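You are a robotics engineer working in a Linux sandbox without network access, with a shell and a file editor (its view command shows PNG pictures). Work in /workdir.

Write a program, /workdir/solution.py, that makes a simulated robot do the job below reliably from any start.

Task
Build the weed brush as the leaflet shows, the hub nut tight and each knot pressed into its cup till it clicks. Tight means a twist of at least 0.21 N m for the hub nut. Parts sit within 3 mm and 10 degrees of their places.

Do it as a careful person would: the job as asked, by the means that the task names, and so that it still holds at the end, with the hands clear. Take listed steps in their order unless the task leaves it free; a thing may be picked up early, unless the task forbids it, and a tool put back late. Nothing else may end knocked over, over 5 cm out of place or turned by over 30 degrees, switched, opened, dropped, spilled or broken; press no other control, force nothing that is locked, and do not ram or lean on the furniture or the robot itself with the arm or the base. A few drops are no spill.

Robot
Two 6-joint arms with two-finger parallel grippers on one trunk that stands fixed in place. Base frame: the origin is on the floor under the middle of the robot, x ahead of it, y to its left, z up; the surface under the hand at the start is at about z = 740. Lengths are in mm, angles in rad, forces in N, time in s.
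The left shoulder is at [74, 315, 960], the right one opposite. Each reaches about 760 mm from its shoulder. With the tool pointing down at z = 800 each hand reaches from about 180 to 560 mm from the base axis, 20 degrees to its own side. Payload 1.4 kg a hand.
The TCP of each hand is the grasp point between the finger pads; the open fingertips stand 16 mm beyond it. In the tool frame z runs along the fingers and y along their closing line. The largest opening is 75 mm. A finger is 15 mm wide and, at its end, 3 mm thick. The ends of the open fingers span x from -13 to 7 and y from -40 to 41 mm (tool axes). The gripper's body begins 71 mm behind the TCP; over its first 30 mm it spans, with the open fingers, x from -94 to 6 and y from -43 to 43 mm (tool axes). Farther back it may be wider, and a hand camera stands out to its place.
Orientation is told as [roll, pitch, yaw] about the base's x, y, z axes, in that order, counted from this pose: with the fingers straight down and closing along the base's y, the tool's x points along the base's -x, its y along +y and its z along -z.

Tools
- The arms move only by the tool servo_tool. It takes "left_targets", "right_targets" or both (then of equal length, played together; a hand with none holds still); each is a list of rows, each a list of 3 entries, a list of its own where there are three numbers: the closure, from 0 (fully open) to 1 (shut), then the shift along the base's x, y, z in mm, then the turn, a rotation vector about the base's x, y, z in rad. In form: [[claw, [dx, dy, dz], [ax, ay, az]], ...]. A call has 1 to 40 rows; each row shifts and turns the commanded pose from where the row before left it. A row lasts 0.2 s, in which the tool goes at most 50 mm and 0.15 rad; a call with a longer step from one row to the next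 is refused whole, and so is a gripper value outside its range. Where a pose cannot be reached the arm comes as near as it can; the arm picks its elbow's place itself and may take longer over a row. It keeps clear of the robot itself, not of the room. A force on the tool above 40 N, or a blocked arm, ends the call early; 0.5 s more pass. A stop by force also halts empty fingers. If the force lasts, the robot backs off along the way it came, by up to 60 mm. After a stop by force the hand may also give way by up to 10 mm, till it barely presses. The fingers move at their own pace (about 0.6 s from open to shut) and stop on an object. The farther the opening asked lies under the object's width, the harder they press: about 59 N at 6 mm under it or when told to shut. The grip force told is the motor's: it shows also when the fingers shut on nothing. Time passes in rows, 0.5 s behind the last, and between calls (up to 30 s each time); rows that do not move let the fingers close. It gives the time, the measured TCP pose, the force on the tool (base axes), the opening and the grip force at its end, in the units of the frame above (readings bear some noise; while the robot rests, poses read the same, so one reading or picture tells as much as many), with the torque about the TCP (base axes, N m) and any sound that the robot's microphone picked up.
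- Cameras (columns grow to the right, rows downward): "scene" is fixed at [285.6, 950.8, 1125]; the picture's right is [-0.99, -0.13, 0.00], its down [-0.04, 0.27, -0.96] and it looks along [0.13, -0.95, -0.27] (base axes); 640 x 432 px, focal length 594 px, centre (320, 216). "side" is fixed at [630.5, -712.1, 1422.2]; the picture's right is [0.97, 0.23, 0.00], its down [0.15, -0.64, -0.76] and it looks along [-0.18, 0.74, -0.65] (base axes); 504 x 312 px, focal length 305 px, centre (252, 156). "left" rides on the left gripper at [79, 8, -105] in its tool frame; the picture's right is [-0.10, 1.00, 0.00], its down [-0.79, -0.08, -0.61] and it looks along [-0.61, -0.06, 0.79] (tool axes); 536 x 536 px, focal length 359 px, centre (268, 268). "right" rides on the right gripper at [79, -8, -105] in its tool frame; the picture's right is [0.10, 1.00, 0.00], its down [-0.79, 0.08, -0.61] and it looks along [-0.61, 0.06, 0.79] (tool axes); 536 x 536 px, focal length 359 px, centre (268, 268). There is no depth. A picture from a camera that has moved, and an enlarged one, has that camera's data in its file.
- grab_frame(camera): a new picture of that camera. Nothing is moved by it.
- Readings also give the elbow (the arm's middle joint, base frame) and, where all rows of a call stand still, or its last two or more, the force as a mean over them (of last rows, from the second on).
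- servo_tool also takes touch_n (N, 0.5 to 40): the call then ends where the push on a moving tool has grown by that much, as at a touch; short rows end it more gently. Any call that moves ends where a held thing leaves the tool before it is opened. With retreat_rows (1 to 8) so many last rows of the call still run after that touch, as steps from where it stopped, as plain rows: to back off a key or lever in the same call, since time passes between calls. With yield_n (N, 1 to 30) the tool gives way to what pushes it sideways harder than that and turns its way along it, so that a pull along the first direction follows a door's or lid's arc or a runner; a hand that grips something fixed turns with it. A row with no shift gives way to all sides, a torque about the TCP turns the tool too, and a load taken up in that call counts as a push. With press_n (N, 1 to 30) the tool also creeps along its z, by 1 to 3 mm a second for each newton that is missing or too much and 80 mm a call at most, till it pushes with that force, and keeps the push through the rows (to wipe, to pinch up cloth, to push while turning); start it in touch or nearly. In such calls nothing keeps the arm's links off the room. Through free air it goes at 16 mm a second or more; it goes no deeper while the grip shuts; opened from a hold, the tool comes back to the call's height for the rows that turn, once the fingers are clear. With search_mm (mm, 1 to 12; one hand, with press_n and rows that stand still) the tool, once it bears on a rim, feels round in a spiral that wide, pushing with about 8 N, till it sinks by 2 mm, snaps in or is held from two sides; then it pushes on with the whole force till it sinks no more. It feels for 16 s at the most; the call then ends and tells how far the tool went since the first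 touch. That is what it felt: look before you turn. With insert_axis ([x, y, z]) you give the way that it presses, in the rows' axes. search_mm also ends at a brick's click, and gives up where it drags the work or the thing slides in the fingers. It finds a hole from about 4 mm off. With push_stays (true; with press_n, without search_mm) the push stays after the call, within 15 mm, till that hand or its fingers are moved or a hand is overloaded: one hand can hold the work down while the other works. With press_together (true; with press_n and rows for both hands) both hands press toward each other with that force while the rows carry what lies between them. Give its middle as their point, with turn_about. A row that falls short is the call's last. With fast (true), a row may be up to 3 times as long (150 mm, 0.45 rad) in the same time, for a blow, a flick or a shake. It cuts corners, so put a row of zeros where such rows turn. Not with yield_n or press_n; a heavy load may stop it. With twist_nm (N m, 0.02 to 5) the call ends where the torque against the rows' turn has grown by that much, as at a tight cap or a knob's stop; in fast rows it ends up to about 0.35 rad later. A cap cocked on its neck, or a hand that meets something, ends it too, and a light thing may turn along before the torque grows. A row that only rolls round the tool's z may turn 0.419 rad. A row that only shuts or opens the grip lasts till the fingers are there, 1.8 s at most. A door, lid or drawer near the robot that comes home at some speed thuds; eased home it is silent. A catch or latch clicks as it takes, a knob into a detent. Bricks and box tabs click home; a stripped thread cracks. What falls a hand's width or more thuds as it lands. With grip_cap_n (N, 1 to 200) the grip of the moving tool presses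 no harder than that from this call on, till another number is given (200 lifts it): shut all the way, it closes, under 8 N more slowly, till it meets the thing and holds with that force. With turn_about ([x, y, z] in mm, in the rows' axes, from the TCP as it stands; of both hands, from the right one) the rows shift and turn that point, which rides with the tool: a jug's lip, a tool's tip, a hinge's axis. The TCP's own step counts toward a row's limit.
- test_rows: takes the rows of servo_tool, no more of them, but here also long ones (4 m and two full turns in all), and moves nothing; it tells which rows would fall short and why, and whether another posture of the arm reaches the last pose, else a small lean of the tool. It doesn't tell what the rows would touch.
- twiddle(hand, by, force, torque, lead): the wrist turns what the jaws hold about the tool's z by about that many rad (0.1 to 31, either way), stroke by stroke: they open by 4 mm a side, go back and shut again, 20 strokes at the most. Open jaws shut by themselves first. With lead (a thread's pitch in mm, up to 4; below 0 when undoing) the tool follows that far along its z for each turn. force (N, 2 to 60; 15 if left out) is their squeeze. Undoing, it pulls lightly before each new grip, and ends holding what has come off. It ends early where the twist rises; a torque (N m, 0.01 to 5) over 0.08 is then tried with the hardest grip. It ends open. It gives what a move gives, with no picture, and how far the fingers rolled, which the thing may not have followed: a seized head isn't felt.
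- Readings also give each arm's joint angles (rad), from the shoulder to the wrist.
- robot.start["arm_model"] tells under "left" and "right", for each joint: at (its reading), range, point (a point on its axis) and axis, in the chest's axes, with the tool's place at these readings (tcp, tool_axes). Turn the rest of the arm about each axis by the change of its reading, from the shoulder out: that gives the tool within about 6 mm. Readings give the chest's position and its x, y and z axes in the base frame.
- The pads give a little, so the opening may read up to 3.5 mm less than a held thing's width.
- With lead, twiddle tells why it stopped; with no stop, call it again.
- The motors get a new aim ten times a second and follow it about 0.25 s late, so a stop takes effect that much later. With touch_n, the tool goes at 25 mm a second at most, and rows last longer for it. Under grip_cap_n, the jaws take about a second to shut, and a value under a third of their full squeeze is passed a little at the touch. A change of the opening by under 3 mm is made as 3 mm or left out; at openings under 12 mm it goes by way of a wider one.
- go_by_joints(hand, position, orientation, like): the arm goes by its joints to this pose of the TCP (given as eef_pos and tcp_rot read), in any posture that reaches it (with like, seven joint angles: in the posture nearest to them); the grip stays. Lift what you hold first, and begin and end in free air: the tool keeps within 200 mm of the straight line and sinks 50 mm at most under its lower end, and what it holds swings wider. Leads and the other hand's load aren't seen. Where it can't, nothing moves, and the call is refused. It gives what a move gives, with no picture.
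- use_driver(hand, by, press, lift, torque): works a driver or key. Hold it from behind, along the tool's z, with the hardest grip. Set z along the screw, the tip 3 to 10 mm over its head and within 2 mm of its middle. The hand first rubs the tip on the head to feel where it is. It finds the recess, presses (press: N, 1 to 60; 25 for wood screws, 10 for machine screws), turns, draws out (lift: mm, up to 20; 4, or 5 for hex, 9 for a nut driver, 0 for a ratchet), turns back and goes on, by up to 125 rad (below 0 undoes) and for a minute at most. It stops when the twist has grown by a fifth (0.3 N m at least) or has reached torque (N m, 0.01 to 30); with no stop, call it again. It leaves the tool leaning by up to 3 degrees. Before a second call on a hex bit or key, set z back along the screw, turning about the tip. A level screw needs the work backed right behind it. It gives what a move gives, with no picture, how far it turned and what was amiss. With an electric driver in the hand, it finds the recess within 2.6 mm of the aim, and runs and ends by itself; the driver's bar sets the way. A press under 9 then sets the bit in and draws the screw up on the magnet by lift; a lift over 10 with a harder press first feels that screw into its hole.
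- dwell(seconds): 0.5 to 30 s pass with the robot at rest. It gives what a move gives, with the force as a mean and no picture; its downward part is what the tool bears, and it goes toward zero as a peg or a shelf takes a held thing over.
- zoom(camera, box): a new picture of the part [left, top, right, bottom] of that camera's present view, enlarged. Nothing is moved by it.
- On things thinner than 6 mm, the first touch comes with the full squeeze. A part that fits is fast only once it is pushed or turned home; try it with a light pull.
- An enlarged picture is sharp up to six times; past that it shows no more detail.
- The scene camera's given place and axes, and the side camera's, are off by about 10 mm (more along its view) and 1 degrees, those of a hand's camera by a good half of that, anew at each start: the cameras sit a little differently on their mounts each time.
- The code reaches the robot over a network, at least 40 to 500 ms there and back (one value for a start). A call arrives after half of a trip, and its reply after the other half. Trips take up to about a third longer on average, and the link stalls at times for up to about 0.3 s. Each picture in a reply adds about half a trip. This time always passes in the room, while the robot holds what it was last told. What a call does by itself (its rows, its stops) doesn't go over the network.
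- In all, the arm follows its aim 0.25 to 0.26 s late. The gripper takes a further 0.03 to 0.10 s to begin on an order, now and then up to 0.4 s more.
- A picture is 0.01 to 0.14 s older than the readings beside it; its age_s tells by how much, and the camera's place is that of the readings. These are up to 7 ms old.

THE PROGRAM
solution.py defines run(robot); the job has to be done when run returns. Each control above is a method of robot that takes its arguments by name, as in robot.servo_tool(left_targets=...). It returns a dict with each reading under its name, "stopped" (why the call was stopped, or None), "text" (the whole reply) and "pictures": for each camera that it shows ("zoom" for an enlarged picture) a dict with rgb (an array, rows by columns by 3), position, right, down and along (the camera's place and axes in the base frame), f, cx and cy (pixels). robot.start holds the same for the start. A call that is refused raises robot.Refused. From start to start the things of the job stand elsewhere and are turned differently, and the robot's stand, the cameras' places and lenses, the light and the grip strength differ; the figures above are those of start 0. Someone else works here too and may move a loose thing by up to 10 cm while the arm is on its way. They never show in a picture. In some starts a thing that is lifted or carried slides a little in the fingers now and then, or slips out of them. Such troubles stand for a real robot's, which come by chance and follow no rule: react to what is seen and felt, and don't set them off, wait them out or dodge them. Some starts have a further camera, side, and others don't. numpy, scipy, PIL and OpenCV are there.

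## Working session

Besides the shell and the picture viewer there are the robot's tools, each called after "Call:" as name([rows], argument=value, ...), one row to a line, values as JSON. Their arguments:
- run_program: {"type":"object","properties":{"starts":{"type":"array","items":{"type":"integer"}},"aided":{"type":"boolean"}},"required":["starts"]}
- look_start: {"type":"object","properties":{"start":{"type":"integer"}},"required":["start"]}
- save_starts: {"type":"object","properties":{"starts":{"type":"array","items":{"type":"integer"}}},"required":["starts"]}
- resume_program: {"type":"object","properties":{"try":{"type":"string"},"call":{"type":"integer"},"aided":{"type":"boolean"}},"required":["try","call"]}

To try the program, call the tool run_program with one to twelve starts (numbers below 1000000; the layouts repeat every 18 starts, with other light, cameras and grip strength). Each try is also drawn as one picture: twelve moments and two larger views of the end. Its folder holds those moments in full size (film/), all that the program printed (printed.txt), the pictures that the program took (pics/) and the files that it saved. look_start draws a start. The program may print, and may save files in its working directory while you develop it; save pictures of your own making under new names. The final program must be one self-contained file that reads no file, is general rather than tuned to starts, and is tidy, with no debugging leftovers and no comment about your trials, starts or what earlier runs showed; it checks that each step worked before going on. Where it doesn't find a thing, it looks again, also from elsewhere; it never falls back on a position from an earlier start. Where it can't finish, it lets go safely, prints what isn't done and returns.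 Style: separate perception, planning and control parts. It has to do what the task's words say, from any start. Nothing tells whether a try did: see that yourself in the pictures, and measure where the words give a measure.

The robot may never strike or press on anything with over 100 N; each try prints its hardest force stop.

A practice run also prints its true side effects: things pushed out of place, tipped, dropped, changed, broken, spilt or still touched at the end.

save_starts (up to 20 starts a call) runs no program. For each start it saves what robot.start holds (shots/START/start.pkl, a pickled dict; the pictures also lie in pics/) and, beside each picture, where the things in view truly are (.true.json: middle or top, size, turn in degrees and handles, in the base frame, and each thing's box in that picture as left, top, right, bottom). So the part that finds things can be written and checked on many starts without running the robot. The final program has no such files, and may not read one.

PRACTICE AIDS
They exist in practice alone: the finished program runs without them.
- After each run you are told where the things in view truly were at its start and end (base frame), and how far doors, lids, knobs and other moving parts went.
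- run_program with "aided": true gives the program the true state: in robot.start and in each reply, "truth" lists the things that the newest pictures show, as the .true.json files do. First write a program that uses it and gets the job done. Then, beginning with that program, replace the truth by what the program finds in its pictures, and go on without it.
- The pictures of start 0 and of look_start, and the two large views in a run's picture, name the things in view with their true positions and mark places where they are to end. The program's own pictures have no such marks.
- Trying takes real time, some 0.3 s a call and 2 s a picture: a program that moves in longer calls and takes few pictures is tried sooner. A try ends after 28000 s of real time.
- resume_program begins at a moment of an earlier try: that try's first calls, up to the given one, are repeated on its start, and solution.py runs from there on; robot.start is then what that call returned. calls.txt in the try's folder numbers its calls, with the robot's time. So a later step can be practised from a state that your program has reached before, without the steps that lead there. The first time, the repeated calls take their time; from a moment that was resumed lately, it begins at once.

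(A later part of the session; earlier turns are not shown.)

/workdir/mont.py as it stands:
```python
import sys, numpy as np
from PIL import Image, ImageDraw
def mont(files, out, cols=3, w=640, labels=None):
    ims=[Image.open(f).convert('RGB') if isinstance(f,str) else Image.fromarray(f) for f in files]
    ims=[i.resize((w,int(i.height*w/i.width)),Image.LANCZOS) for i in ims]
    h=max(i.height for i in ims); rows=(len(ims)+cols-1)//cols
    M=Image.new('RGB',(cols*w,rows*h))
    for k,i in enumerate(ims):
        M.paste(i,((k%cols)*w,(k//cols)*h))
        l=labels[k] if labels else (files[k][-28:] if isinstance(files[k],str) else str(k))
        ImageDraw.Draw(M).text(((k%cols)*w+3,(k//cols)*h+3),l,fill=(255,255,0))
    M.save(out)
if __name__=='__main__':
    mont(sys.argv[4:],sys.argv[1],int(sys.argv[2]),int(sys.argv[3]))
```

Call:
run_program(starts=[6], aided=true)

```text
start 6: the program ran to its end; ended at 6 s after 10 calls; force stops 0; side effects: none; picture: runs/003_start6/film.png
truly, at the start (base frame, mm): drive hub middle [270.0, 192.0, 755.0], turned 33.0 degrees; hub nut middle [294.0, -178.0, 759.0], turned -2.0 degrees; white knot middle [360.0, 225.0, 779.0], turned -90.0 degrees; white knot middle [434.0, 184.0, 758.0], turned -141.0 degrees; white knot middle [360.0, 337.0, 779.0], turned -90.0 degrees; white knot middle [360.0, -165.0, 779.0], turned -90.0 degrees; white knot middle [360.0, -221.0, 779.0], turned -90.0 degrees; white knot middle [275.0, 54.0, 756.0], turned 65.0 degrees; brown knot middle [384.0, 179.0, 758.0], turned -135.0 degrees; brown knot middle [548.0, 189.0, 758.0], turned 48.0 degrees; brown knot middle [420.0, 337.0, 779.0], turned -90.0 degrees; brown knot middle [538.0, -151.0, 758.0],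 turned 69.0 degrees; brown knot middle [518.0, -207.0, 758.0], turned -42.0 degrees; brown knot middle [431.0, -311.0, 758.0], turned 71.0 degrees; black knot middle [480.0, 225.0, 779.0], turned -90.0 degrees; black knot middle [523.0, 240.0, 758.0], turned 164.0 degrees
truly, at the end (base frame, mm): drive hub middle [270.0, 192.0, 755.0], turned 33.0 degrees; hub nut middle [294.0, -178.0, 759.0], turned -2.0 degrees; white knot middle [360.0, 225.0, 779.0], turned -90.0 degrees; white knot middle [434.0, 184.0, 758.0], turned -141.0 degrees; white knot middle [360.0, 337.0, 779.0], turned -90.0 degrees; white knot middle [360.0, -165.0, 779.0], turned -90.0 degrees; white knot middle [360.0, -221.0, 779.0], turned -90.0 degrees; white knot middle [275.0, 54.0, 756.0], turned 65.0 degrees; brown knot middle [384.0, 179.0, 758.0], turned -135.0 degrees; brown knot middle [548.0, 189.0, 758.0], turned 48.0 degrees; brown knot middle [420.0, 337.0, 779.0], turned -90.0 degrees; brown knot middle [538.0, -151.0, 758.0], turned 69.0 degrees; brown knot middle [518.0, -207.0, 758.0], turned -42.0 degrees; brown knot middle [431.0, -311.0, 758.0], turned 71.0 degrees; black knot middle [480.0, 225.0, 779.0], turned -90.0 degrees; black knot middle [523.0, 240.0, 758.0], turned 164.0 degrees
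1, -0.3673]), 'f': 938.3, 'cx': 108.3, 'cy': 242.6, 'age_s': 0.057} (432, 640, 3)
time_s: 3.6
left_eef_pos: [307.6, 247.4, 966.8]
left_tcp_rot: [0.0, 0.0, 0.0]
left_wrist_force: [-0.1, 0.3, 0.1]
left_mean force: [-0.32, 0.19, 0.11]
left_moment: [-0.01, 0.01, 0.01]
left_grip_width: 74.9
left_finger_force: 0.1
left_joint angles: [0.178, 0.093, 0.0, 1.78, 1.267, 1.571, 0.178]
left_elbow: [104.0, 291.9, 1223.1]
right_eef_pos: [272.2, -13.3, 966.5]
right_tcp_rot: [0.009, 0.0, 0.002]
right_wrist_force: [0.0, -0.4, 0.3]
right_mean force: [-0.04, 0.1, -0.04]
right_moment: [-0.01, 0.02, 0.03]
right_grip_width: 74.9
right_finger_force: 0.1
right_joint angles: [0.838, 0.433, 0.0, 1.349, 1.353, 1.564, 0.836]
right_elbow: [147.8, -202.8, 1199.9]
left joints allow a turn about the tool's z of: [2.269, -1.92]
chest position: [0.0, 0.0, 960.0]
chest axes: [[1.0, 0.0, 0.0], [0.0, 1.0, 0.0], [0.0, 0.0, 1.0]]
['stopped', 'text', 'time_s', 'left_eef_pos', 'left_tcp_rot', 'left_wrist_force', 'left_mean force', 'left_moment', 'left_grip_width', 'left_finger_force', 'left_joint angles', 'left_elbow', 'right_eef_pos', 'right_tcp_rot', 'right_wrist_force', 'right_mean force', 'right_moment', 'right_grip_width', 'right_finger_force', 'right_joint angles', 'right_elbow', "left joints allow a turn about the tool's z of", 'chest position', 'chest axes', 'truth', 'pictures'] []
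left hand would fall short: row 1 (row 1: the arm would meet the other arm; short by 83.0 mm and 0.314 rad; no clear posture reaches the last pose from here; it does with the tool turned by [-0.332, 0.0, -0.419] rad about the base axes)
['stopped', 'text', 'left hand would fall short', 'truth', 'pictures']
time_s: 5.2
left_eef_pos: [307.6, 247.4, 966.8]
left_tcp_rot: [0.0, 0.0, 0.0]
left_wrist_force: [-0.4, 0.2, 0.0]
left_mean force: [0.02, -0.23, -0.27]
left_moment: [0.0, -0.01, -0.03]
left_grip_width: 74.9
left_finger_force: 0.1
left_joint angles: [0.178, 0.093, 0.0, 1.78, 1.267, 1.571, 0.178]
left_elbow: [104.0, 291.9, 1223.1]
right_eef_pos: [272.2, -13.3, 966.5]
right_tcp_rot: [0.009, 0.0, 0.002]
right_wrist_force: [-0.2, -0.4, -0.8]
right_mean force: [0.11, -0.21, 0.06]
right_moment: [-0.02, -0.03, 0.0]
right_grip_width: 74.9
right_finger_force: 0.1
right_joint angles: [0.838, 0.433, 0.0, 1.349, 1.353, 1.564, 0.836]
right_elbow: [147.8, -202.8, 1199.9]
chest position: [0.0, 0.0, 960.0]
chest axes: [[1.0, 0.0, 0.0], [0.0, 1.0, 0.0], [0.0, 0.0, 1.0]]
[]
taken
['stopped', 'text', 'taken', 'truth', 'pictures']
```

```bash
cd /workdir; ls -R runs/003_start6; head -c 3000 runs/003_start6/printed.txt | cut -c1-600; cat runs/003_start6/calls.txt; python3 mont.py tmp/a.png 2 900 runs/003_start6/pics/*zoom*.png
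```

```text
runs/003_start6:
calls.txt
film
film.png
pics
printed.txt
solution.py

runs/003_start6/film:
00_0s.png
01_0s.png
02_0s.png
03_5s.png
04_5s.png
05_5s.png
06_5s.png
07_5s.png
08_5s.png
09_6s.png
10_6s.png
11_6s.png

runs/003_start6/pics:
000_left.json
000_left.png
000_right.json
000_right.png
000_scene.json
000_scene.png
000_side.json
000_side.png
001_zoom.json
001_zoom.png
002_zoom.json
002_zoom.png
003_zoom.json
003_zoom.png
004_zoom.json
004_zoom.png
005_zoom.json
005_zoom.png
006_zoom.json
006_zoom.png
011_left.json
011_left.png
/workdir/runs/003_start6 ['Refused', 'start']
[{'name': 'drive hub', 'centre': [270.0, 192.0, 755.0], 'size': [43.0, 44.0, 15.0], 'yaw': 33.0, 'tilt': 21, 'foot_top_z': [737.0, 773.0]}, {'name': 'hub nut', 'centre': [294.0, -178.0, 759.0], 'size': [30.0, 30.0, 21.0], 'yaw': -2.0, 'tilt': 0, 'foot_top_z': [749.0, 770.0]}, {'name': 'white knot', 'centre': [360.0, 225.0, 779.0], 'size': [25.0, 25.0, 61.0], 'yaw': -90.0, 'tilt': 0, 'foot_top_z': [749.0, 810.0]}, {'name': 'white knot', 'centre': [434.0, 184.0, 758.0], 'size': [25.0, 25.0, 61.0], 'yaw': -141.0, 'tilt': 85, 'foot_top_z': [741.0, 776.0]}, {'name': 'white knot', 'centre': [360.0, 
1.66 times; it has an f, cx and cy of its own
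{'position': array([ 221.7, -809. , 1171.6]), 'right': array([ 0.97  , -0.2433,  0.    ]), 'down': array([-0.0894, -0.3563, -0.9301]), 'along': array([ 0.2263,  0.9021, -0.3673]), 'f': 938.3, 'cx': 108.3, 'cy': 242.6, 'age_s': 0.057} (432, 640, 3)
time_s: 3.6
left_eef_pos: [307.6, 247.4, 966.8]
left_tcp_rot: [0.0, 0.0, 0.0]
left_wrist_force: [-0.1, 0.3, 0.1]
left_mean force: [-0.32, 0.19, 0.11]
left_moment: [-0.01, 0.01, 0.01]
left_grip_width: 74.9
left_finger_force: 0.1
left_joint angles: [0.178, 0.093, 0.0, 1.78, 1.267, 1.571, 0.178]
left_elbow: [104.0, 291.9, 1223.1]
right_eef_pos: [272.2, -13.3, 966.5]
right_tcp_rot: [0.009, 0.0, 0.002]
right_wrist_
1 0.2 s zoom
2 0.6 s zoom
3 1.1 s zoom
4 1.5 s zoom
5 1.9 s zoom
6 2.3 s zoom
7 3.6 s servo_tool
8 3.9 s test_rows
9 5.2 s dwell
10 5.5 s grab_frame
```

View /workdir/tmp/a.png

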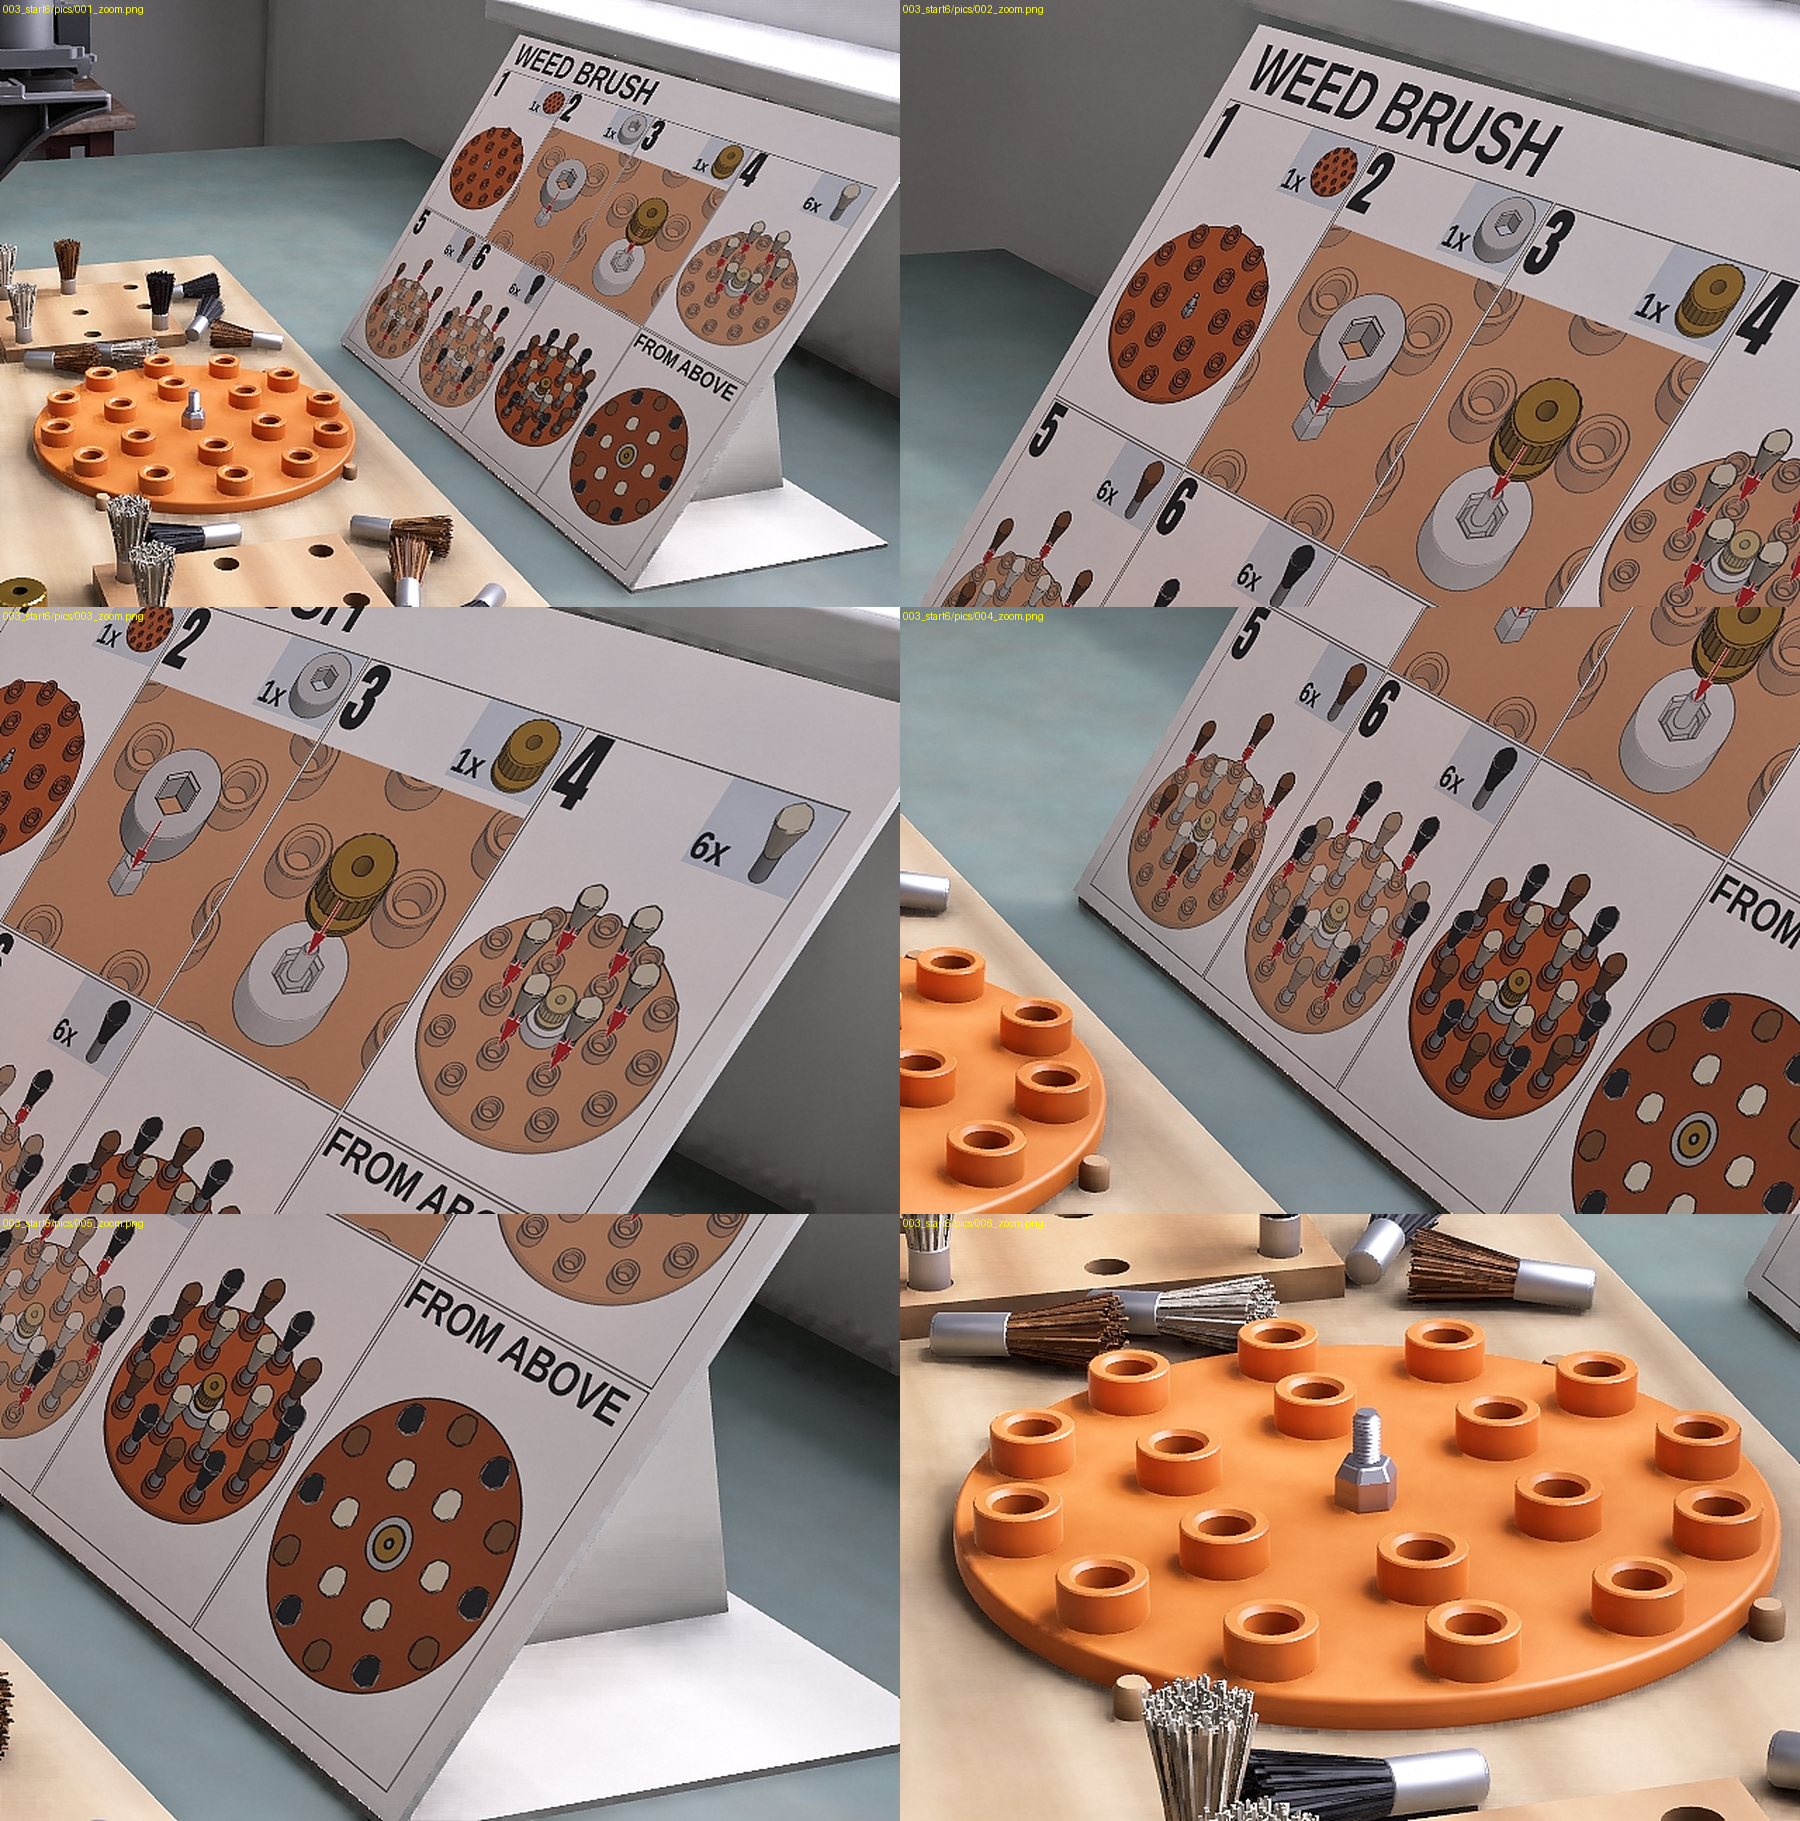

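View /workdir/runs/003_start6/film.png

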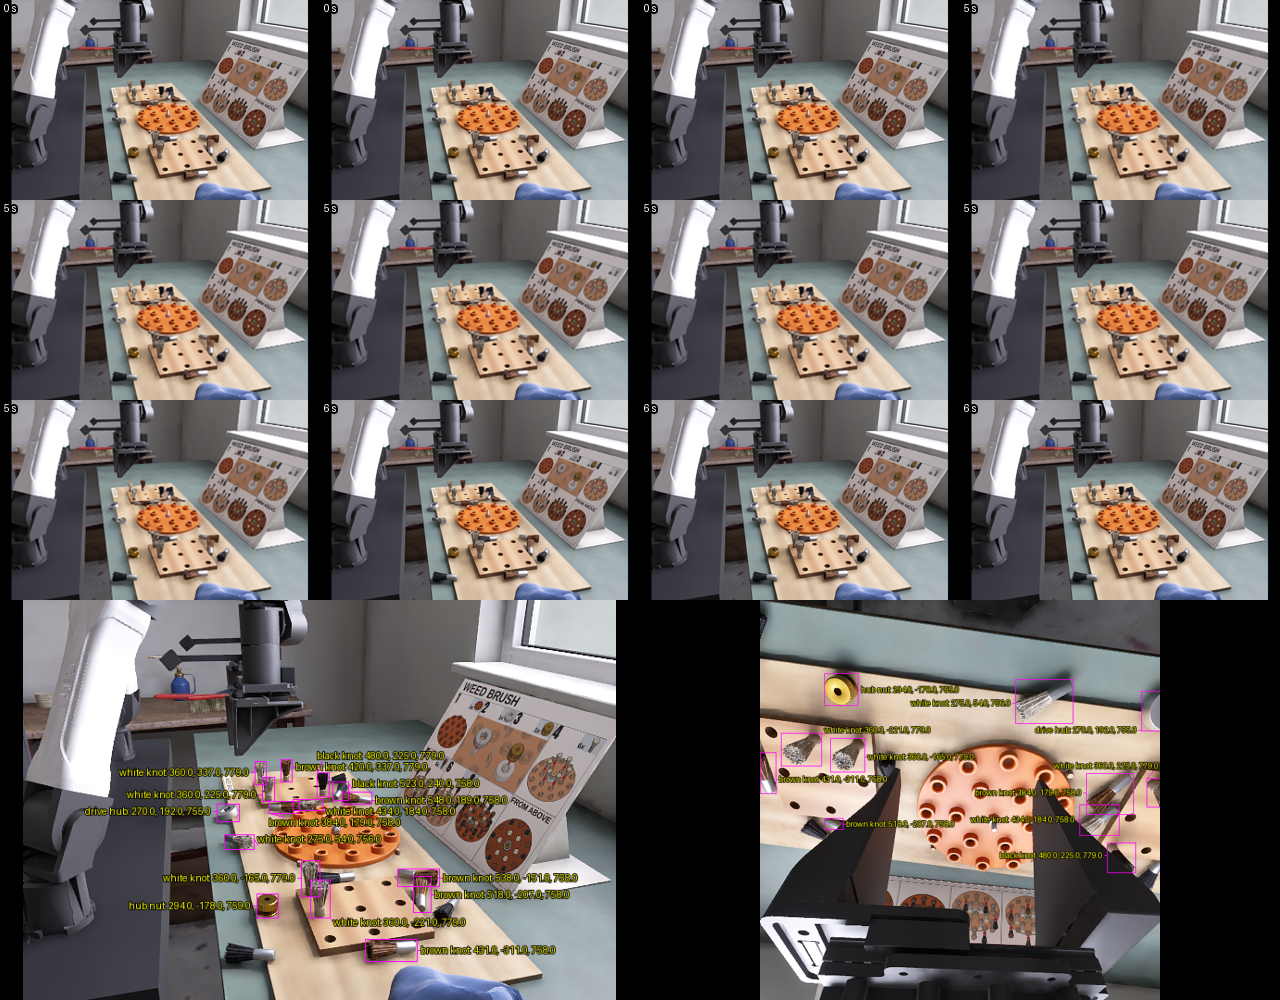

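```bash
cd /workdir; mkdir -p dev; cat > dev/kin.py <<'E'
import numpy as np, pickle
from scipy.spatial.transform import Rotation as Rot
R0=np.diag([-1.,1,-1])
def rv(v): return Rot.from_rotvec(v).as_matrix()
def lg(R): return Rot.from_matrix(R).as_rotvec()
def rpy(a): return Rot.from_euler('xyz',a).as_matrix()@R0
def T(R,p):
    M=np.eye(4);M[:3,:3]=R;M[:3,3]=p;return M
def unit(v): v=np.asarray(v,float); return v/np.linalg.norm(v)
J=[0,1,3,4,5,6]
class Kin:
    def __init__(s,m,chest):
        s.at=np.array(m['at'])[J]; s.pt=np.array(m['point'])[J]+chest; s.ax=np.array([unit(m['axis'][j]) for j in J]); s.rng=np.array(m['range'])[J]
        u,_,v=np.linalg.svd(np.array(m['tool_axes']).T); s.T0=T(u@v,np.array(m['tcp'])+chest)
    def chain(s,q):
        M=np.eye(4);out=[]
        for i in range(6):
            R=rv(s.ax[i]*(q[i]-s.at[i])); M=M@T(R,s.pt[i]-R@s.pt[i]); out.append(M)
        return out
    def fk(s,q): return s.chain(q)[-1]@s.T0
def tool(r,h): return T(rpy(r[h+'_tcp_rot']),r[h+'_eef_pos'])
def qs(r,h): return np.array(r[h+'_joint angles'])[J]
def orient(az,tilt,roll=0.,side=0.):
    "tool pointing down, leaning outward along azimuth az by tilt (deg), rolled about own axis"
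    d=np.radians
    return rv([0,0,d(az)])@rv([0,-d(tilt),0])@rv([d(side),0,0])@rv([0,0,d(roll)])@R0
class Rec:
    def __init__(s,robot): s.r=robot; s.log=[('start',{},robot.start)]; s.last=robot.start; s.cmd={h:tool(robot.start,h) for h in('left','right')}; s.claw={'left':0,'right':0}
    def __getattr__(s,n):
        def f(**k):
            r=getattr(s.r,n)(**k); s.log.append((n,dict(k,cmd={h:c.copy() for h,c in s.cmd.items()}),r))
            if 'left_eef_pos' in r: s.last=r
            return r
        return f
    def save(s): pickle.dump(s.log,open('log.pkl','wb'))
    def go(s,h,p,R=None,claw=None,step=35,astep=0.13,hold=1,**k):
        c=s.cmd[h]; R=c[:3,:3] if R is None else R
        if claw is not None: s.claw[h]=claw
        dp=np.array(p)-c[:3,3]; dr=lg(R@c[:3,:3].T)
        n=int(max(1,np.ceil(np.linalg.norm(dp)/step),np.ceil(np.linalg.norm(dr)/astep)))
        rows=[[s.claw[h],(dp/n).tolist(),(dr/n).tolist()]]*n+[[s.claw[h],[0,0,0],[0,0,0]]]*hold
        s.cmd[h]=T(R,p)
        r=s.servo_tool(**{h+'_targets':rows},**k)
        m=tool(r,h)
        print(h,'t',r['time_s'],'err',np.round(m[:3,3]-p,1),np.round(np.degrees(lg(m[:3,:3]@R.T)),1),'F',r[h+'_wrist_force'],'w',r[h+'_grip_width'],r[h+'_finger_force'],r['stopped'], [l for l in r['text'].split('\n') if not l.startswith(('left_','right_','chest','time_s','left joints','right joints'))])
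        return r
E
cat > solution.py <<'E'
import sys,time; sys.path.insert(0,'/workdir/dev')
from kin import *
def run(robot):
    R=Rec(robot); rng=np.random.default_rng(1); t0=time.time()
    C=np.array([470,30,760.])
    for h,sg in(('left',1),('right',-1)):
        base=np.array([60,300*sg]); 
        for k in range(22):
            p=C+[rng.uniform(-130,0),sg*rng.uniform(-20,110),rng.uniform(90,200)]
            az=np.degrees(np.arctan2(p[1]-base[1],p[0]-base[0]))
            want=np.degrees(np.arctan2(C[1]-p[1],C[0]-p[0]))
            tilt=rng.uniform(0,35); roll=rng.uniform(-80,80) if k%2 else rng.uniform(-30,30)
            Rm=orient(az,tilt,roll,rng.uniform(-15,15))
            # put the disc in the free upper part of the picture
            look=Rm@unit([-0.3,0,0.95]); dist=rng.uniform(230,340)
            cam=C-look*dist; p=cam-Rm@np.array([79,8*sg,-105])
            if p[2]<850: p[2]=850
            r=R.test_rows(**{h+'_targets':[[0,(p-R.cmd[h][:3,3]).tolist(),lg(Rm@R.cmd[h][:3,:3].T).tolist()]]})
            if 'short' in r['text']: print(r['text']); continue
            R.go(h,p,Rm); R.grab_frame(camera=h)
        R.go(h,[280,380*sg,1000],orient(0,0))
    R.save(); print(time.time()-t0)
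E
```

```text
(no output)
```

Call:
run_program(starts=[0,1,3])

```text
start 0: the program ran to its end; ended at 144 s after 122 calls; force stops 0; side effects: none; picture: runs/004_start0/film.png
truly, at the start (base frame, mm): drive hub middle [348.0, 200.0, 756.0], turned -76.0 degrees; hub nut middle [595.0, -333.0, 759.0], turned -157.0 degrees; white knot middle [600.0, 222.0, 758.0], turned -6.0 degrees; white knot middle [470.0, 224.0, 779.0], turned 92.0 degrees; white knot middle [410.0, 337.0, 779.0], turned -90.0 degrees; white knot middle [580.0, -171.0, 758.0], turned 67.0 degrees; white knot middle [410.0, -221.0, 779.0], turned -90.0 degrees; white knot middle [619.0, -129.0, 758.0], turned -7.0 degrees; brown knot middle [552.0, 180.0, 758.0], turned 50.0 degrees; brown knot middle [591.0, 357.0, 758.0], turned -131.0 degrees; brown knot middle [470.0, 337.0, 779.0], turned -90.0 degrees; brown knot middle [470.0, -165.0, 779.0], turned -90.0 degrees; brown knot middle [569.0, -217.0, 758.0], turned 179.0 degrees; brown knot middle [353.0, -330.0, 758.0], turned -70.0 degrees; black knot middle [530.0, 225.0, 779.0], turned -90.0 degrees; black knot middle [530.0, 281.0, 779.0], turned -90.0 degrees
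truly, at the end (base frame, mm): drive hub middle [348.0, 200.0, 756.0], turned -76.0 degrees; hub nut middle [595.0, -333.0, 759.0], turned -157.0 degrees; white knot middle [600.0, 222.0, 758.0], turned -6.0 degrees; white knot middle [470.0, 224.0, 779.0], turned 92.0 degrees; white knot middle [410.0, 337.0, 779.0], turned -90.0 degrees; white knot middle [580.0, -171.0, 758.0], turned 67.0 degrees; white knot middle [410.0, -221.0, 779.0], turned -90.0 degrees; white knot middle [619.0, -129.0, 758.0], turned -7.0 degrees; brown knot middle [552.0, 180.0, 758.0], turned 50.0 degrees; brown knot middle [591.0, 357.0, 758.0], turned -131.0 degrees; brown knot middle [470.0, 337.0, 779.0], turned -90.0 degrees; brown knot middle [470.0, -165.0, 779.0], turned -90.0 degrees; brown knot middle [569.0, -217.0, 758.0], turned 179.0 degrees; brown knot middle [353.0, -330.0, 758.0], turned -70.0 degrees; black knot middle [530.0, 225.0, 779.0], turned -90.0 degrees; black knot middle [530.0, 281.0, 779.0], turned -90.0 degrees
 0.2, -0.1] w 75.2 0.1 None []
right t 78.0 err [-0.3  0.1 -2.1] [-0.2  0.1  0.2] F [2.1, 2.4, 0.4] w 75.2 0.0 None []
right t 81.3 err [ 0.8 -1.   2.2] [ 0.1 -0.4 -0.3] F [-2.2, -1.1, -0.7] w 75.2 0.1 None []
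right t 84.6 err [-0.7 -0.8 -1.9] [-0.4  0.   0.1] F [0.8, 0.8, 0.9] w 75.2 0.0 None []
right t 88.5 err [-0.5 -1.1  0.2] [ 0.2 -0.1 -0.3] F [-1.7, -1.2, -1.5] w 75.2 0.1 None []
right t 90.9 err [-0.4 -1.5 -0.5] [ 0.2  0.1 -0.5] F [0.9, -0.2, -0.1] w 75.2 0.0 None []
right hand would fall short: row 1 (row 1: joint 4 at its end (1 is at the shoulder); short by 30.0 mm and 0.332 rad; no clear posture reaches the last pose from here; it does with the tool turned by [0.262, 0.0, 0.035] rad about the base axes)
right t 95.6 err [-0.8  0.6 -5.3] [-0.4  0.4  0.2] F [2.6, 0.8, -0.4] w 75.2 0.1 None []
right t 98.9 err [-0.7  0.  -3.1] [-0.1  0.8 -0.1] F [0.4, 0.4, 0.5] w 75.2 0.0 None []
right t 103.3 err [-0.5 -0.7 -4.7] [ 0.5 -0.4  0.1] F [2.5, 2.2, 0.3] w 75.2 0.1 None []
right hand would fall short: row 1 (row 1: joint 4 at its end (1 is at the shoulder); short by 39.0 mm and 1.728 rad; no clear posture reaches the last pose from here; it does with the tool turned by [0.209, -0.14, 0.052] rad about the base axes)
right t 107.0 err [-1.4 -0.5 -2. ] [-0.5 -0.2 -0.1] F [-0.8, -0.6, 0.4] w 75.2 0.1 None []
right t 111.2 err [-1.4 -0.2  0.6] [-0.4 -0.4  0.4] F [-4.3, -3.4, -1.5] w 75.2 0.1 None []
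right t 114.9 err [ 0.8 -2.3 -4. ] [-0.5  0.1 -0.5] F [0.3, 0.4, 0.5] w 75.2 0.0 None []
right t 118.8 err [ 0.3 -1.4  0.3] [-0.  -0.2  0.2] F [-1.2, -0.9, -0.1] w 75.2 0.1 None []
right t 122.3 err [-0.5 -2.9 -5.1] [-0.3  0.5  0.1] F [1.2, 0.6, -1.0] w 75.2 0.0 None []
right t 125.9 err [-0.3 -0.1 -1. ] [-0.1  0.3 -0. ] F [-0.2, -0.8, -0.1] w 75.2 0.0 None []
right t 129.2 err [ 0.1 -0.8 -4. ] [-0.1  0.2 -0.2] F [0.2, 0.4, 0.4] w 75.2 0.0 None []
right t 132.7 err [-0.8 -1.9 -1.3] [-0.2 -0.3  0.4] F [-3.0, -1.4, -1.1] w 75.2 0.1 None []
right hand would fall short: row 1 (row 1: joint 4 at its end (1 is at the shoulder); short by 27.0 mm and 0.244 rad; no clear posture reaches the last pose from here; it does with the tool turned by [0.262, 0.017, 0.052] rad about the base axes)
right t 136.0 err [-0.7 -1.9  0. ] [ 0.2 -0.1  0.2] F [0.8, 1.6, 0.7] w 75.2 0.0 None []
right t 139.5 err [-0.5 -2.6 -0.7] [-0.  -0.3 -0.2] F [-1.0, -1.0, -0.6] w 75.2 0.0 None []
right t 143.6 err [ 1.1 -0.7 -3.1] [-0.1  0.1 -0.1] F [1.7, -1.0, 0.1] w 75.2 0.1 None []
197.4904751777649

start 1: the program ran to its end; ended at 97 s after 122 calls; force stops 0; side effects: none; picture: runs/004_start1/film.png
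truly, at the start (base frame, mm): drive hub middle [340.0, 378.0, 756.0], turned -109.0 degrees; hub nut middle [587.0, -284.0, 759.0], turned -159.0 degrees; white knot middle [541.0, 181.0, 758.0], turned 89.0 degrees; white knot middle [586.0, 255.0, 758.0], turned 107.0 degrees; white knot middle [572.0, 294.0, 758.0], turned -11.0 degrees; white knot middle [410.0, -165.0, 779.0], turned -90.0 degrees; white knot middle [410.0, -221.0, 779.0], turned -90.0 degrees; white knot middle [563.0, -378.0, 758.0], turned -97.0 degrees; brown knot middle [418.0, 181.0, 758.0], turned 119.0 degrees; brown knot middle [597.0, 186.0, 758.0], turned -48.0 degrees; brown knot middle [470.0, 337.0, 779.0], turned -90.0 degrees; brown knot middle [465.0, -131.0, 758.0], turned 69.0 degrees; brown knot middle [470.0, -221.0, 779.0], turned -90.0 degrees; brown knot middle [401.0, -360.0, 758.0], turned 43.0 degrees; black knot middle [530.0, 225.0, 779.0], turned -90.0 degrees; black knot middle [470.0, 225.0, 780.0], turned 2.0 degrees
truly, at the end (base frame, mm): drive hub middle [340.0, 378.0, 756.0], turned -109.0 degrees; hub nut middle [587.0, -284.0, 759.0], turned -159.0 degrees; white knot middle [541.0, 181.0, 758.0], turned 89.0 degrees; white knot middle [586.0, 255.0, 758.0], turned 107.0 degrees; white knot middle [572.0, 294.0, 758.0], turned -11.0 degrees; white knot middle [410.0, -165.0, 779.0], turned -90.0 degrees; white knot middle [410.0, -221.0, 779.0], turned -90.0 degrees; white knot middle [563.0, -378.0, 758.0], turned -97.0 degrees; brown knot middle [418.0, 181.0, 758.0], turned 119.0 degrees; brown knot middle [597.0, 186.0, 758.0], turned -48.0 degrees; brown knot middle [470.0, 337.0, 779.0], turned -90.0 degrees; brown knot middle [465.0,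 -131.0, 758.0], turned 69.0 degrees; brown knot middle [470.0, -221.0, 779.0], turned -90.0 degrees; brown knot middle [401.0, -360.0, 758.0], turned 43.0 degrees; black knot middle [530.0, 225.0, 779.0], turned -90.0 degrees; black knot middle [470.0, 225.0, 780.0], turned 2.0 degrees
2.9, -1.4, -1.9] w 75.0 0.1 None []
right t 52.2 err [-1.5 -0.6 -2.8] [-0.3  0.3  0.1] F [3.1, 2.4, 1.0] w 75.0 0.1 None []
right t 54.4 err [-0.7 -0.2  2. ] [ 0.4 -0.3 -0.4] F [-1.5, -0.4, -0.4] w 75.0 0.0 None []
right t 56.5 err [ 0.3 -1.5 -2.2] [-0.3  0.2  0.1] F [0.0, 0.7, -0.3] w 75.0 0.1 None []
right t 59.3 err [ 0.5 -0.8  0.5] [ 0.2  0.2 -0.2] F [-1.1, -1.3, -1.1] w 75.0 0.1 None []
right t 60.6 err [-1.5 -1.1  3.8] [ 0.2  0.  -0.3] F [-0.5, -0.6, -1.0] w 75.0 0.1 None []
right hand would fall short: row 1 (row 1: joint 4 at its end (1 is at the shoulder); short by 31.0 mm and 0.332 rad; no clear posture reaches the last pose from here; it does with the tool turned by [0.262, 0.0, 0.035] rad about the base axes)
right t 63.9 err [-0.5 -0.  -3.3] [-0.6  0.2  0.1] F [0.5, 0.0, -0.2] w 75.0 0.1 None []
right t 66.0 err [-1.1 -1.4 -3.7] [-0.5  0.7 -0.3] F [1.0, 0.2, -0.6] w 75.0 0.0 None []
right t 69.2 err [10.3 12.2 -0.1] [ 3.7 -3.3 -0.2] F [-4.1, -3.9, -1.5] w 75.0 0.0 None []
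right hand would fall short: row 1 (row 1: joint 4 at its end (1 is at the shoulder); short by 39.0 mm and 1.728 rad; no clear posture reaches the last pose from here; it does with the tool turned by [0.227, -0.14, 0.052] rad about the base axes)
right t 71.5 err [ 0.5 -1.  -2.5] [-0.5  0.   0.1] F [-0.1, 1.2, 0.1] w 75.0 0.0 None []
right t 74.6 err [-1.2 -0.8  0.4] [-0.1 -0.4  0.3] F [-1.7, -0.7, -0.4] w 75.0 0.1 None []
right t 77.2 err [-0.4 -3.3 -3.6] [-0.6  0.1  0.1] F [1.2, -0.4, 0.3] w 75.0 0.2 None []
right t 79.9 err [-0.3 -2.2  1.1] [ 0.1 -0.1  0.3] F [-3.7, -4.7, -0.3] w 75.0 0.0 None []
right t 82.2 err [-0.6 -0.8 -1.2] [-0.1  0.1  0.2] F [0.5, -0.4, 0.2] w 75.0 0.0 None []
right t 84.8 err [-1.2 -2.6 -4.1] [-0.1  0.5 -0.2] F [0.9, 0.6, -0.3] w 75.0 0.1 None []
right t 86.9 err [ 0.2 -1.4 -2.9] [-0.1  0.3 -0. ] F [0.8, 0.1, -0.1] w 75.0 0.0 None []
right t 89.3 err [ 0.2 -2.3  0.5] [-0.1 -0.2  0.4] F [-0.9, -0.9, 0.2] w 75.0 0.1 None []
right hand would fall short: row 1 (row 1: joint 4 at its end (1 is at the shoulder); short by 27.0 mm and 0.244 rad; no clear posture reaches the last pose from here; it does with the tool turned by [0.262, 0.017, 0.052] rad about the base axes)
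right t 91.1 err [-0.3 -2.4  1.3] [-0.   0.1  0.3] F [-0.9, -0.4, 0.8] w 75.0 0.0 None []
right t 93.5 err [-0.2 -1.8  2.2] [ 0.2 -0.5  0. ] F [-1.0, -0.8, -0.2] w 75.0 0.0 None []
right t 96.7 err [ 0.5 -2.8 -3.7] [-0.   0.4  0.1] F [0.1, -0.3, 0.4] w 75.0 0.0 None []
155.48455834388733

start 3: the program ran to its end; ended at 99 s after 122 calls; force stops 0; side effects: none; picture: runs/004_start3/film.png
truly, at the start (base frame, mm): drive hub middle [433.0, 404.0, 756.0], turned -123.0 degrees; hub nut middle [356.0, -261.0, 759.0], turned 12.0 degrees; white knot middle [410.0, 225.0, 779.0], turned -90.0 degrees; white knot middle [368.0, 267.0, 758.0], turned -163.0 degrees; white knot middle [410.0, 337.0, 779.0], turned -90.0 degrees; white knot middle [586.0, -231.0, 758.0], turned 4.0 degrees; white knot middle [410.0, -221.0, 779.0], turned -90.0 degrees; white knot middle [591.0, -282.0, 758.0], turned -31.0 degrees; brown knot middle [470.0, 197.0, 758.0], turned 77.0 degrees; brown knot middle [470.0, 281.0, 779.0], turned -90.0 degrees; brown knot middle [519.0, 371.0, 758.0], turned 59.0 degrees; brown knot middle [449.0, -117.0, 758.0], turned 93.0 degrees; brown knot middle [572.0, -162.0, 758.0], turned 150.0 degrees; brown knot middle [531.0, -351.0, 758.0], turned -173.0 degrees; black knot middle [579.0, 177.0, 758.0], turned 124.0 degrees; black knot middle [530.0, 281.0, 779.0], turned -90.0 degrees
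truly, at the end (base frame, mm): drive hub middle [433.0, 404.0, 756.0], turned -123.0 degrees; hub nut middle [356.0, -261.0, 759.0], turned 12.0 degrees; white knot middle [410.0, 225.0, 779.0], turned -90.0 degrees; white knot middle [368.0, 267.0, 758.0], turned -163.0 degrees; white knot middle [410.0, 337.0, 779.0], turned -90.0 degrees; white knot middle [586.0, -231.0, 758.0], turned 4.0 degrees; white knot middle [410.0, -221.0, 779.0], turned -90.0 degrees; white knot middle [591.0, -282.0, 758.0], turned -31.0 degrees; brown knot middle [470.0, 197.0, 758.0], turned 77.0 degrees; brown knot middle [470.0, 281.0, 779.0], turned -90.0 degrees; brown knot middle [519.0, 371.0, 758.0], turned 59.0 degrees; brown knot middle [449.0, -117.0, 758.0], turned 93.0 degrees; brown knot middle [572.0, -162.0, 758.0], turned 150.0 degrees; brown knot middle [531.0, -351.0, 758.0], turned -173.0 degrees; black knot middle [579.0, 177.0, 758.0], turned 124.0 degrees; black knot middle [530.0, 281.0, 779.0], turned -90.0 degrees
-0.  -0.2 -0.1] F [-2.0, -0.5, -0.4] w 75.1 0.1 None []
right t 53.7 err [ 0.6 -0.8 -0.5] [ 0.3 -0.1  0.2] F [0.4, 0.7, 0.3] w 75.1 0.1 None []
right t 55.9 err [-1.3 -1.6  0.5] [ 0.3 -0.1 -0.2] F [0.2, 0.0, 0.1] w 75.1 0.2 None []
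right t 58.1 err [-0.3  0.5 -0.6] [-0.1  0.2  0.1] F [0.7, 0.3, -0.1] w 75.1 0.1 None []
right t 60.9 err [-1.5  0.2  0.6] [ 0.3  0.2 -0.2] F [4.1, 3.4, 1.4] w 75.1 0.0 None []
right t 62.4 err [-0.8 -1.6  2.5] [ 0.4 -0.1 -0.2] F [0.5, 0.5, 0.7] w 75.1 0.0 None []
right hand would fall short: row 1 (row 1: joint 4 at its end (1 is at the shoulder); short by 30.0 mm and 0.332 rad; no clear posture reaches the last pose from here; it does with the tool turned by [0.262, 0.0, 0.035] rad about the base axes)
right t 65.6 err [-1.5 -0.3 -4.3] [-0.3  0.3  0.1] F [1.1, 0.8, -0.7] w 75.1 0.1 None []
right t 67.8 err [-0.7  0.5 -2.9] [-0.   0.5 -0.2] F [0.4, -0.2, 0.4] w 75.1 0.0 None []
right t 71.0 err [-3.  -1.5 -0.7] [ 0.3 -0.3 -0.2] F [2.2, 2.2, 1.0] w 75.1 0.1 None []
right hand would fall short: row 1 (row 1: joint 4 at its end (1 is at the shoulder); short by 39.0 mm and 1.728 rad; no clear posture reaches the last pose from here; it does with the tool turned by [0.209, -0.14, 0.052] rad about the base axes)
right t 73.3 err [-1.2  0.1 -0. ] [-0.3 -0.1  0.3] F [1.5, 2.4, -0.2] w 75.1 0.2 None []
right t 76.5 err [-0.4 -0.5  0.6] [-0.4 -0.2  0.3] F [-0.8, -0.8, -1.0] w 75.1 0.1 None []
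right t 79.1 err [ 0.  -1.5 -3.7] [-0.5  0.3 -0.4] F [0.9, 0.9, 0.7] w 75.1 0.0 None []
right t 82.0 err [-0.7 -0.   0.4] [ 0.1 -0.3 -0. ] F [-1.1, 0.2, 0.5] w 75.1 0.0 None []
right t 84.4 err [-2.2 -0.4 -6. ] [-0.2  0.3  0.3] F [-3.2, -0.7, -1.3] w 75.1 0.2 None []
right t 87.0 err [-0.9 -1.5 -5.2] [-0.1  0.6 -0.3] F [1.7, 0.4, 0.6] w 75.1 0.0 None []
right t 89.2 err [-2.5 -1.7 -3.8] [-0.2  0.6 -0.1] F [0.7, 1.0, 0.4] w 75.1 0.0 None []
right t 91.6 err [-0.1 -4.1  0.2] [-0.1 -0.2 -0. ] F [-0.5, 0.1, 0.1] w 75.1 0.1 None []
right hand would fall short: row 1 (row 1: joint 4 at its end (1 is at the shoulder); short by 27.0 mm and 0.244 rad; no clear posture reaches the last pose from here; it does with the tool turned by [0.262, 0.017, 0.052] rad about the base axes)
right t 93.5 err [-1.3 -1.3 -0.5] [0.1 0.  0.4] F [-0.4, -1.0, 0.1] w 75.1 0.1 None []
right t 95.9 err [-1.6 -0.8  0.3] [-0.2 -0.1  0. ] F [-1.6, -1.4, -0.3] w 75.1 0.2 None []
right t 99.2 err [-0.8 -3.3 -0.6] [ 0.2  0.2 -0.2] F [0.0, 0.5, -0.9] w 75.1 0.1 None []
167.3507580757141
```

```bash
cd /workdir; ls runs; cat runs/*start0/printed.txt | cut -c1-250
```

```text
002_start1
003_start6
004_start0
004_start1
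004_start3
left t 4.0 err [-1.   1.9 -2.3] [-0.1  0.1  0.1] F [-0.3, -0.1, -0.8] w 75.2 0.1 None []
left t 6.5 err [-0.3  1.5 -1.5] [ 0.1 -0.2 -0.2] F [-1.4, 0.4, 0.1] w 75.2 0.1 None []
left t 9.3 err [-0.6  1.   0.7] [-0.2 -0.1  0.3] F [-0.4, 0.7, -0.4] w 75.2 0.0 None []
left t 13.0 err [ 1.   1.  -2.2] [ 0.2  0.4 -0.1] F [1.4, -1.7, 0.1] w 75.2 0.1 None []
left hand would fall short: row 1 (row 1: joint 4 at its end (1 is at the shoulder); short by 8.0 mm and 0.07 rad; no clear posture reaches the last pose from here; it does with the tool turned by [-0.244, 0.087, -0.017] rad about the base axes)
left t 18.6 err [-1.4  0.4 -0.8] [0.  0.3 0.1] F [-0.9, 0.6, 0.0] w 75.2 0.2 None []
left t 22.7 err [-1.1 -0.7  2. ] [-0.2 -0.3 -0.3] F [-1.0, 0.0, -0.5] w 75.2 0.0 None []
left t 26.4 err [1.  0.5 2. ] [ 0.1 -0.6 -0.2] F [4.4, -0.8, 0.8] w 75.2 0.0 None []
left t 30.2 err [ 1.8  1.2 -2.6] [0.5 0.2 0.4] F [1.4, -0.7, 0.9] w 75.2 0.1 None []
left hand would fall short: row 1 (row 1: joint 4 at its end (1 is at the shoulder); short by 6.0 mm and 0.035 rad; no clear posture reaches the last pose from here; it does with the tool turned by [-0.262, 0.017, -0.052] rad about the base axes)
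left t 33.1 err [-0.4  0.8 -0.2] [ 0.4 -0.6 -0.2] F [-2.5, 0.3, -0.3] w 75.2 0.0 None []
left t 36.5 err [-0.1  0.3 -1.3] [-0.   0.   0.2] F [0.3, -1.1, 0.3] w 75.2 0.1 None []
left t 39.5 err [-0.3  0.9 -1.1] [-0.1 -0.8 -0.2] F [-0.7, 0.7, 0.6] w 75.2 0.0 None []
left t 42.0 err [-1.2  1.3 -5. ] [ 0.4  0.3 -0. ] F [2.2, -0.9, -0.4] w 75.2 0.1 None []
left t 45.5 err [ 0.2  2.  -2.7] [ 0.3  0.4 -0.2] F [0.8, -0.3, 0.0] w 75.2 0.0 None []
left t 49.6 err [ 0.5  0.5 -1.5] [ 0.6 -0.   0.2] F [0.5, -1.2, 0.2] w 75.2 0.0 None []
left hand would fall short: row 1 (row 1: joint 4 at its end (1 is at the shoulder); short by 4.0 mm and 0.035 rad; no clear posture reaches the last pose from here; it does with the tool turned by [0.035, -0.262, 0.017] rad about the base axes)
left t 52.9 err [ 1.7  1.7 -0.9] [-0.3 -0.4 -0.2] F [-0.4, -0.2, 0.3] w 75.2 0.1 None []
left t 55.5 err [ 0.3 -0.1  0.8] [-0.4 -0.3 -0.3] F [2.4, -1.2, 0.8] w 75.2 0.0 None []
left t 60.2 err [ 1.7  2.  -2.9] [0.3 0.3 0.1] F [2.2, -1.1, 0.4] w 75.2 0.0 None []
left t 64.5 err [0.3 1.6 0.5] [-0.5 -0.3 -0.1] F [0.0, 0.8, -1.5] w 75.2 0.1 None []
left t 67.6 err [ 1.3  1.2 -2.5] [0.1 0.2 0.1] F [1.2, -1.1, 0.0] w 75.2 0.1 None []
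left t 71.0 err [ 1.1  0.  -1.8] [-0.1 -0.4 -0. ] F [-0.5, -0.3, -0.3] w 75.2 0.0 None []
right t 75.1 err [ 1.8 -1.4  1.4] [ 0.2 -0.5  0. ] F [-0.1, 0.2, -0.1] w 75.2 0.1 None []
right t 78.0 err [-0.3  0.1 -2.1] [-0.2  0.1  0.2] F [2.1, 2.4, 0.4] w 75.2 0.0 None []
right t 81.3 err [ 0.8 -1.   2.2] [ 0.1 -0.4 -0.3] F [-2.2, -1.1, -0.7] w 75.2 0.1 None []
right t 84.6 err [-0.7 -0.8 -1.9] [-0.4  0.   0.1] F [0.8, 0.8, 0.9] w 75.2 0.0 None []
right t 88.5 err [-0.5 -1.1  0.2] [ 0.2 -0.1 -0.3] F [-1.7, -1.2, -1.5] w 75.2 0.1 None []
right t 90.9 err [-0.4 -1.5 -0.5] [ 0.2  0.1 -0.5] F [0.9, -0.2, -0.1] w 75.2 0.0 None []
right hand would fall short: row 1 (row 1: joint 4 at its end (1 is at the shoulder); short by 30.0 mm and 0.332 rad; no clear posture reaches the last pose from here; it does with the tool turned by [0.262, 0.0, 0.035] rad about the base axes)
right t 95.6 err [-0.8  0.6 -5.3] [-0.4  0.4  0.2] F [2.6, 0.8, -0.4] w 75.2 0.1 None []
right t 98.9 err [-0.7  0.  -3.1] [-0.1  0.8 -0.1] F [0.4, 0.4, 0.5] w 75.2 0.0 None []
right t 103.3 err [-0.5 -0.7 -4.7] [ 0.5 -0.4  0.1] F [2.5, 2.2, 0.3] w 75.2 0.1 None []
right hand would fall short: row 1 (row 1: joint 4 at its end (1 is at the shoulder); short by 39.0 mm and 1.728 rad; no clear posture reaches the last pose from here; it does with the tool turned by [0.209, -0.14, 0.052] rad about the base axes)
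right t 107.0 err [-1.4 -0.5 -2. ] [-0.5 -0.2 -0.1] F [-0.8, -0.6, 0.4] w 75.2 0.1 None []
right t 111.2 err [-1.4 -0.2  0.6] [-0.4 -0.4  0.4] F [-4.3, -3.4, -1.5] w 75.2 0.1 None []
right t 114.9 err [ 0.8 -2.3 -4. ] [-0.5  0.1 -0.5] F [0.3, 0.4, 0.5] w 75.2 0.0 None []
right t 118.8 err [ 0.3 -1.4  0.3] [-0.  -0.2  0.2] F [-1.2, -0.9, -0.1] w 75.2 0.1 None []
right t 122.3 err [-0.5 -2.9 -5.1] [-0.3  0.5  0.1] F [1.2, 0.6, -1.0] w 75.2 0.0 None []
right t 125.9 err [-0.3 -0.1 -1. ] [-0.1  0.3 -0. ] F [-0.2, -0.8, -0.1] w 75.2 0.0 None []
right t 129.2 err [ 0.1 -0.8 -4. ] [-0.1  0.2 -0.2] F [0.2, 0.4, 0.4] w 75.2 0.0 None []
right t 132.7 err [-0.8 -1.9 -1.3] [-0.2 -0.3  0.4] F [-3.0, -1.4, -1.1] w 75.2 0.1 None []
right hand would fall short: row 1 (row 1: joint 4 at its end (1 is at the shoulder); short by 27.0 mm and 0.244 rad; no clear posture reaches the last pose from here; it does with the tool turned by [0.262, 0.017, 0.052] rad about the base axes)
right t 136.0 err [-0.7 -1.9  0. ] [ 0.2 -0.1  0.2] F [0.8, 1.6, 0.7] w 75.2 0.0 None []
right t 139.5 err [-0.5 -2.6 -0.7] [-0.  -0.3 -0.2] F [-1.0, -1.0, -0.6] w 75.2 0.0 None []
right t 143.6 err [ 1.1 -0.7 -3.1] [-0.1  0.1 -0.1] F [1.7, -1.0, 0.1] w 75.2 0.1 None []
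197.4904751777649
```

```bash
cd /workdir; python3 mont.py tmp/a.png 4 480 $(ls runs/004_start0/pics/*_left.png | sed -n 2,7p) $(ls runs/004_start1/pics/*_right.png | sed -n 2,7p)
```

```text
(no output)
```

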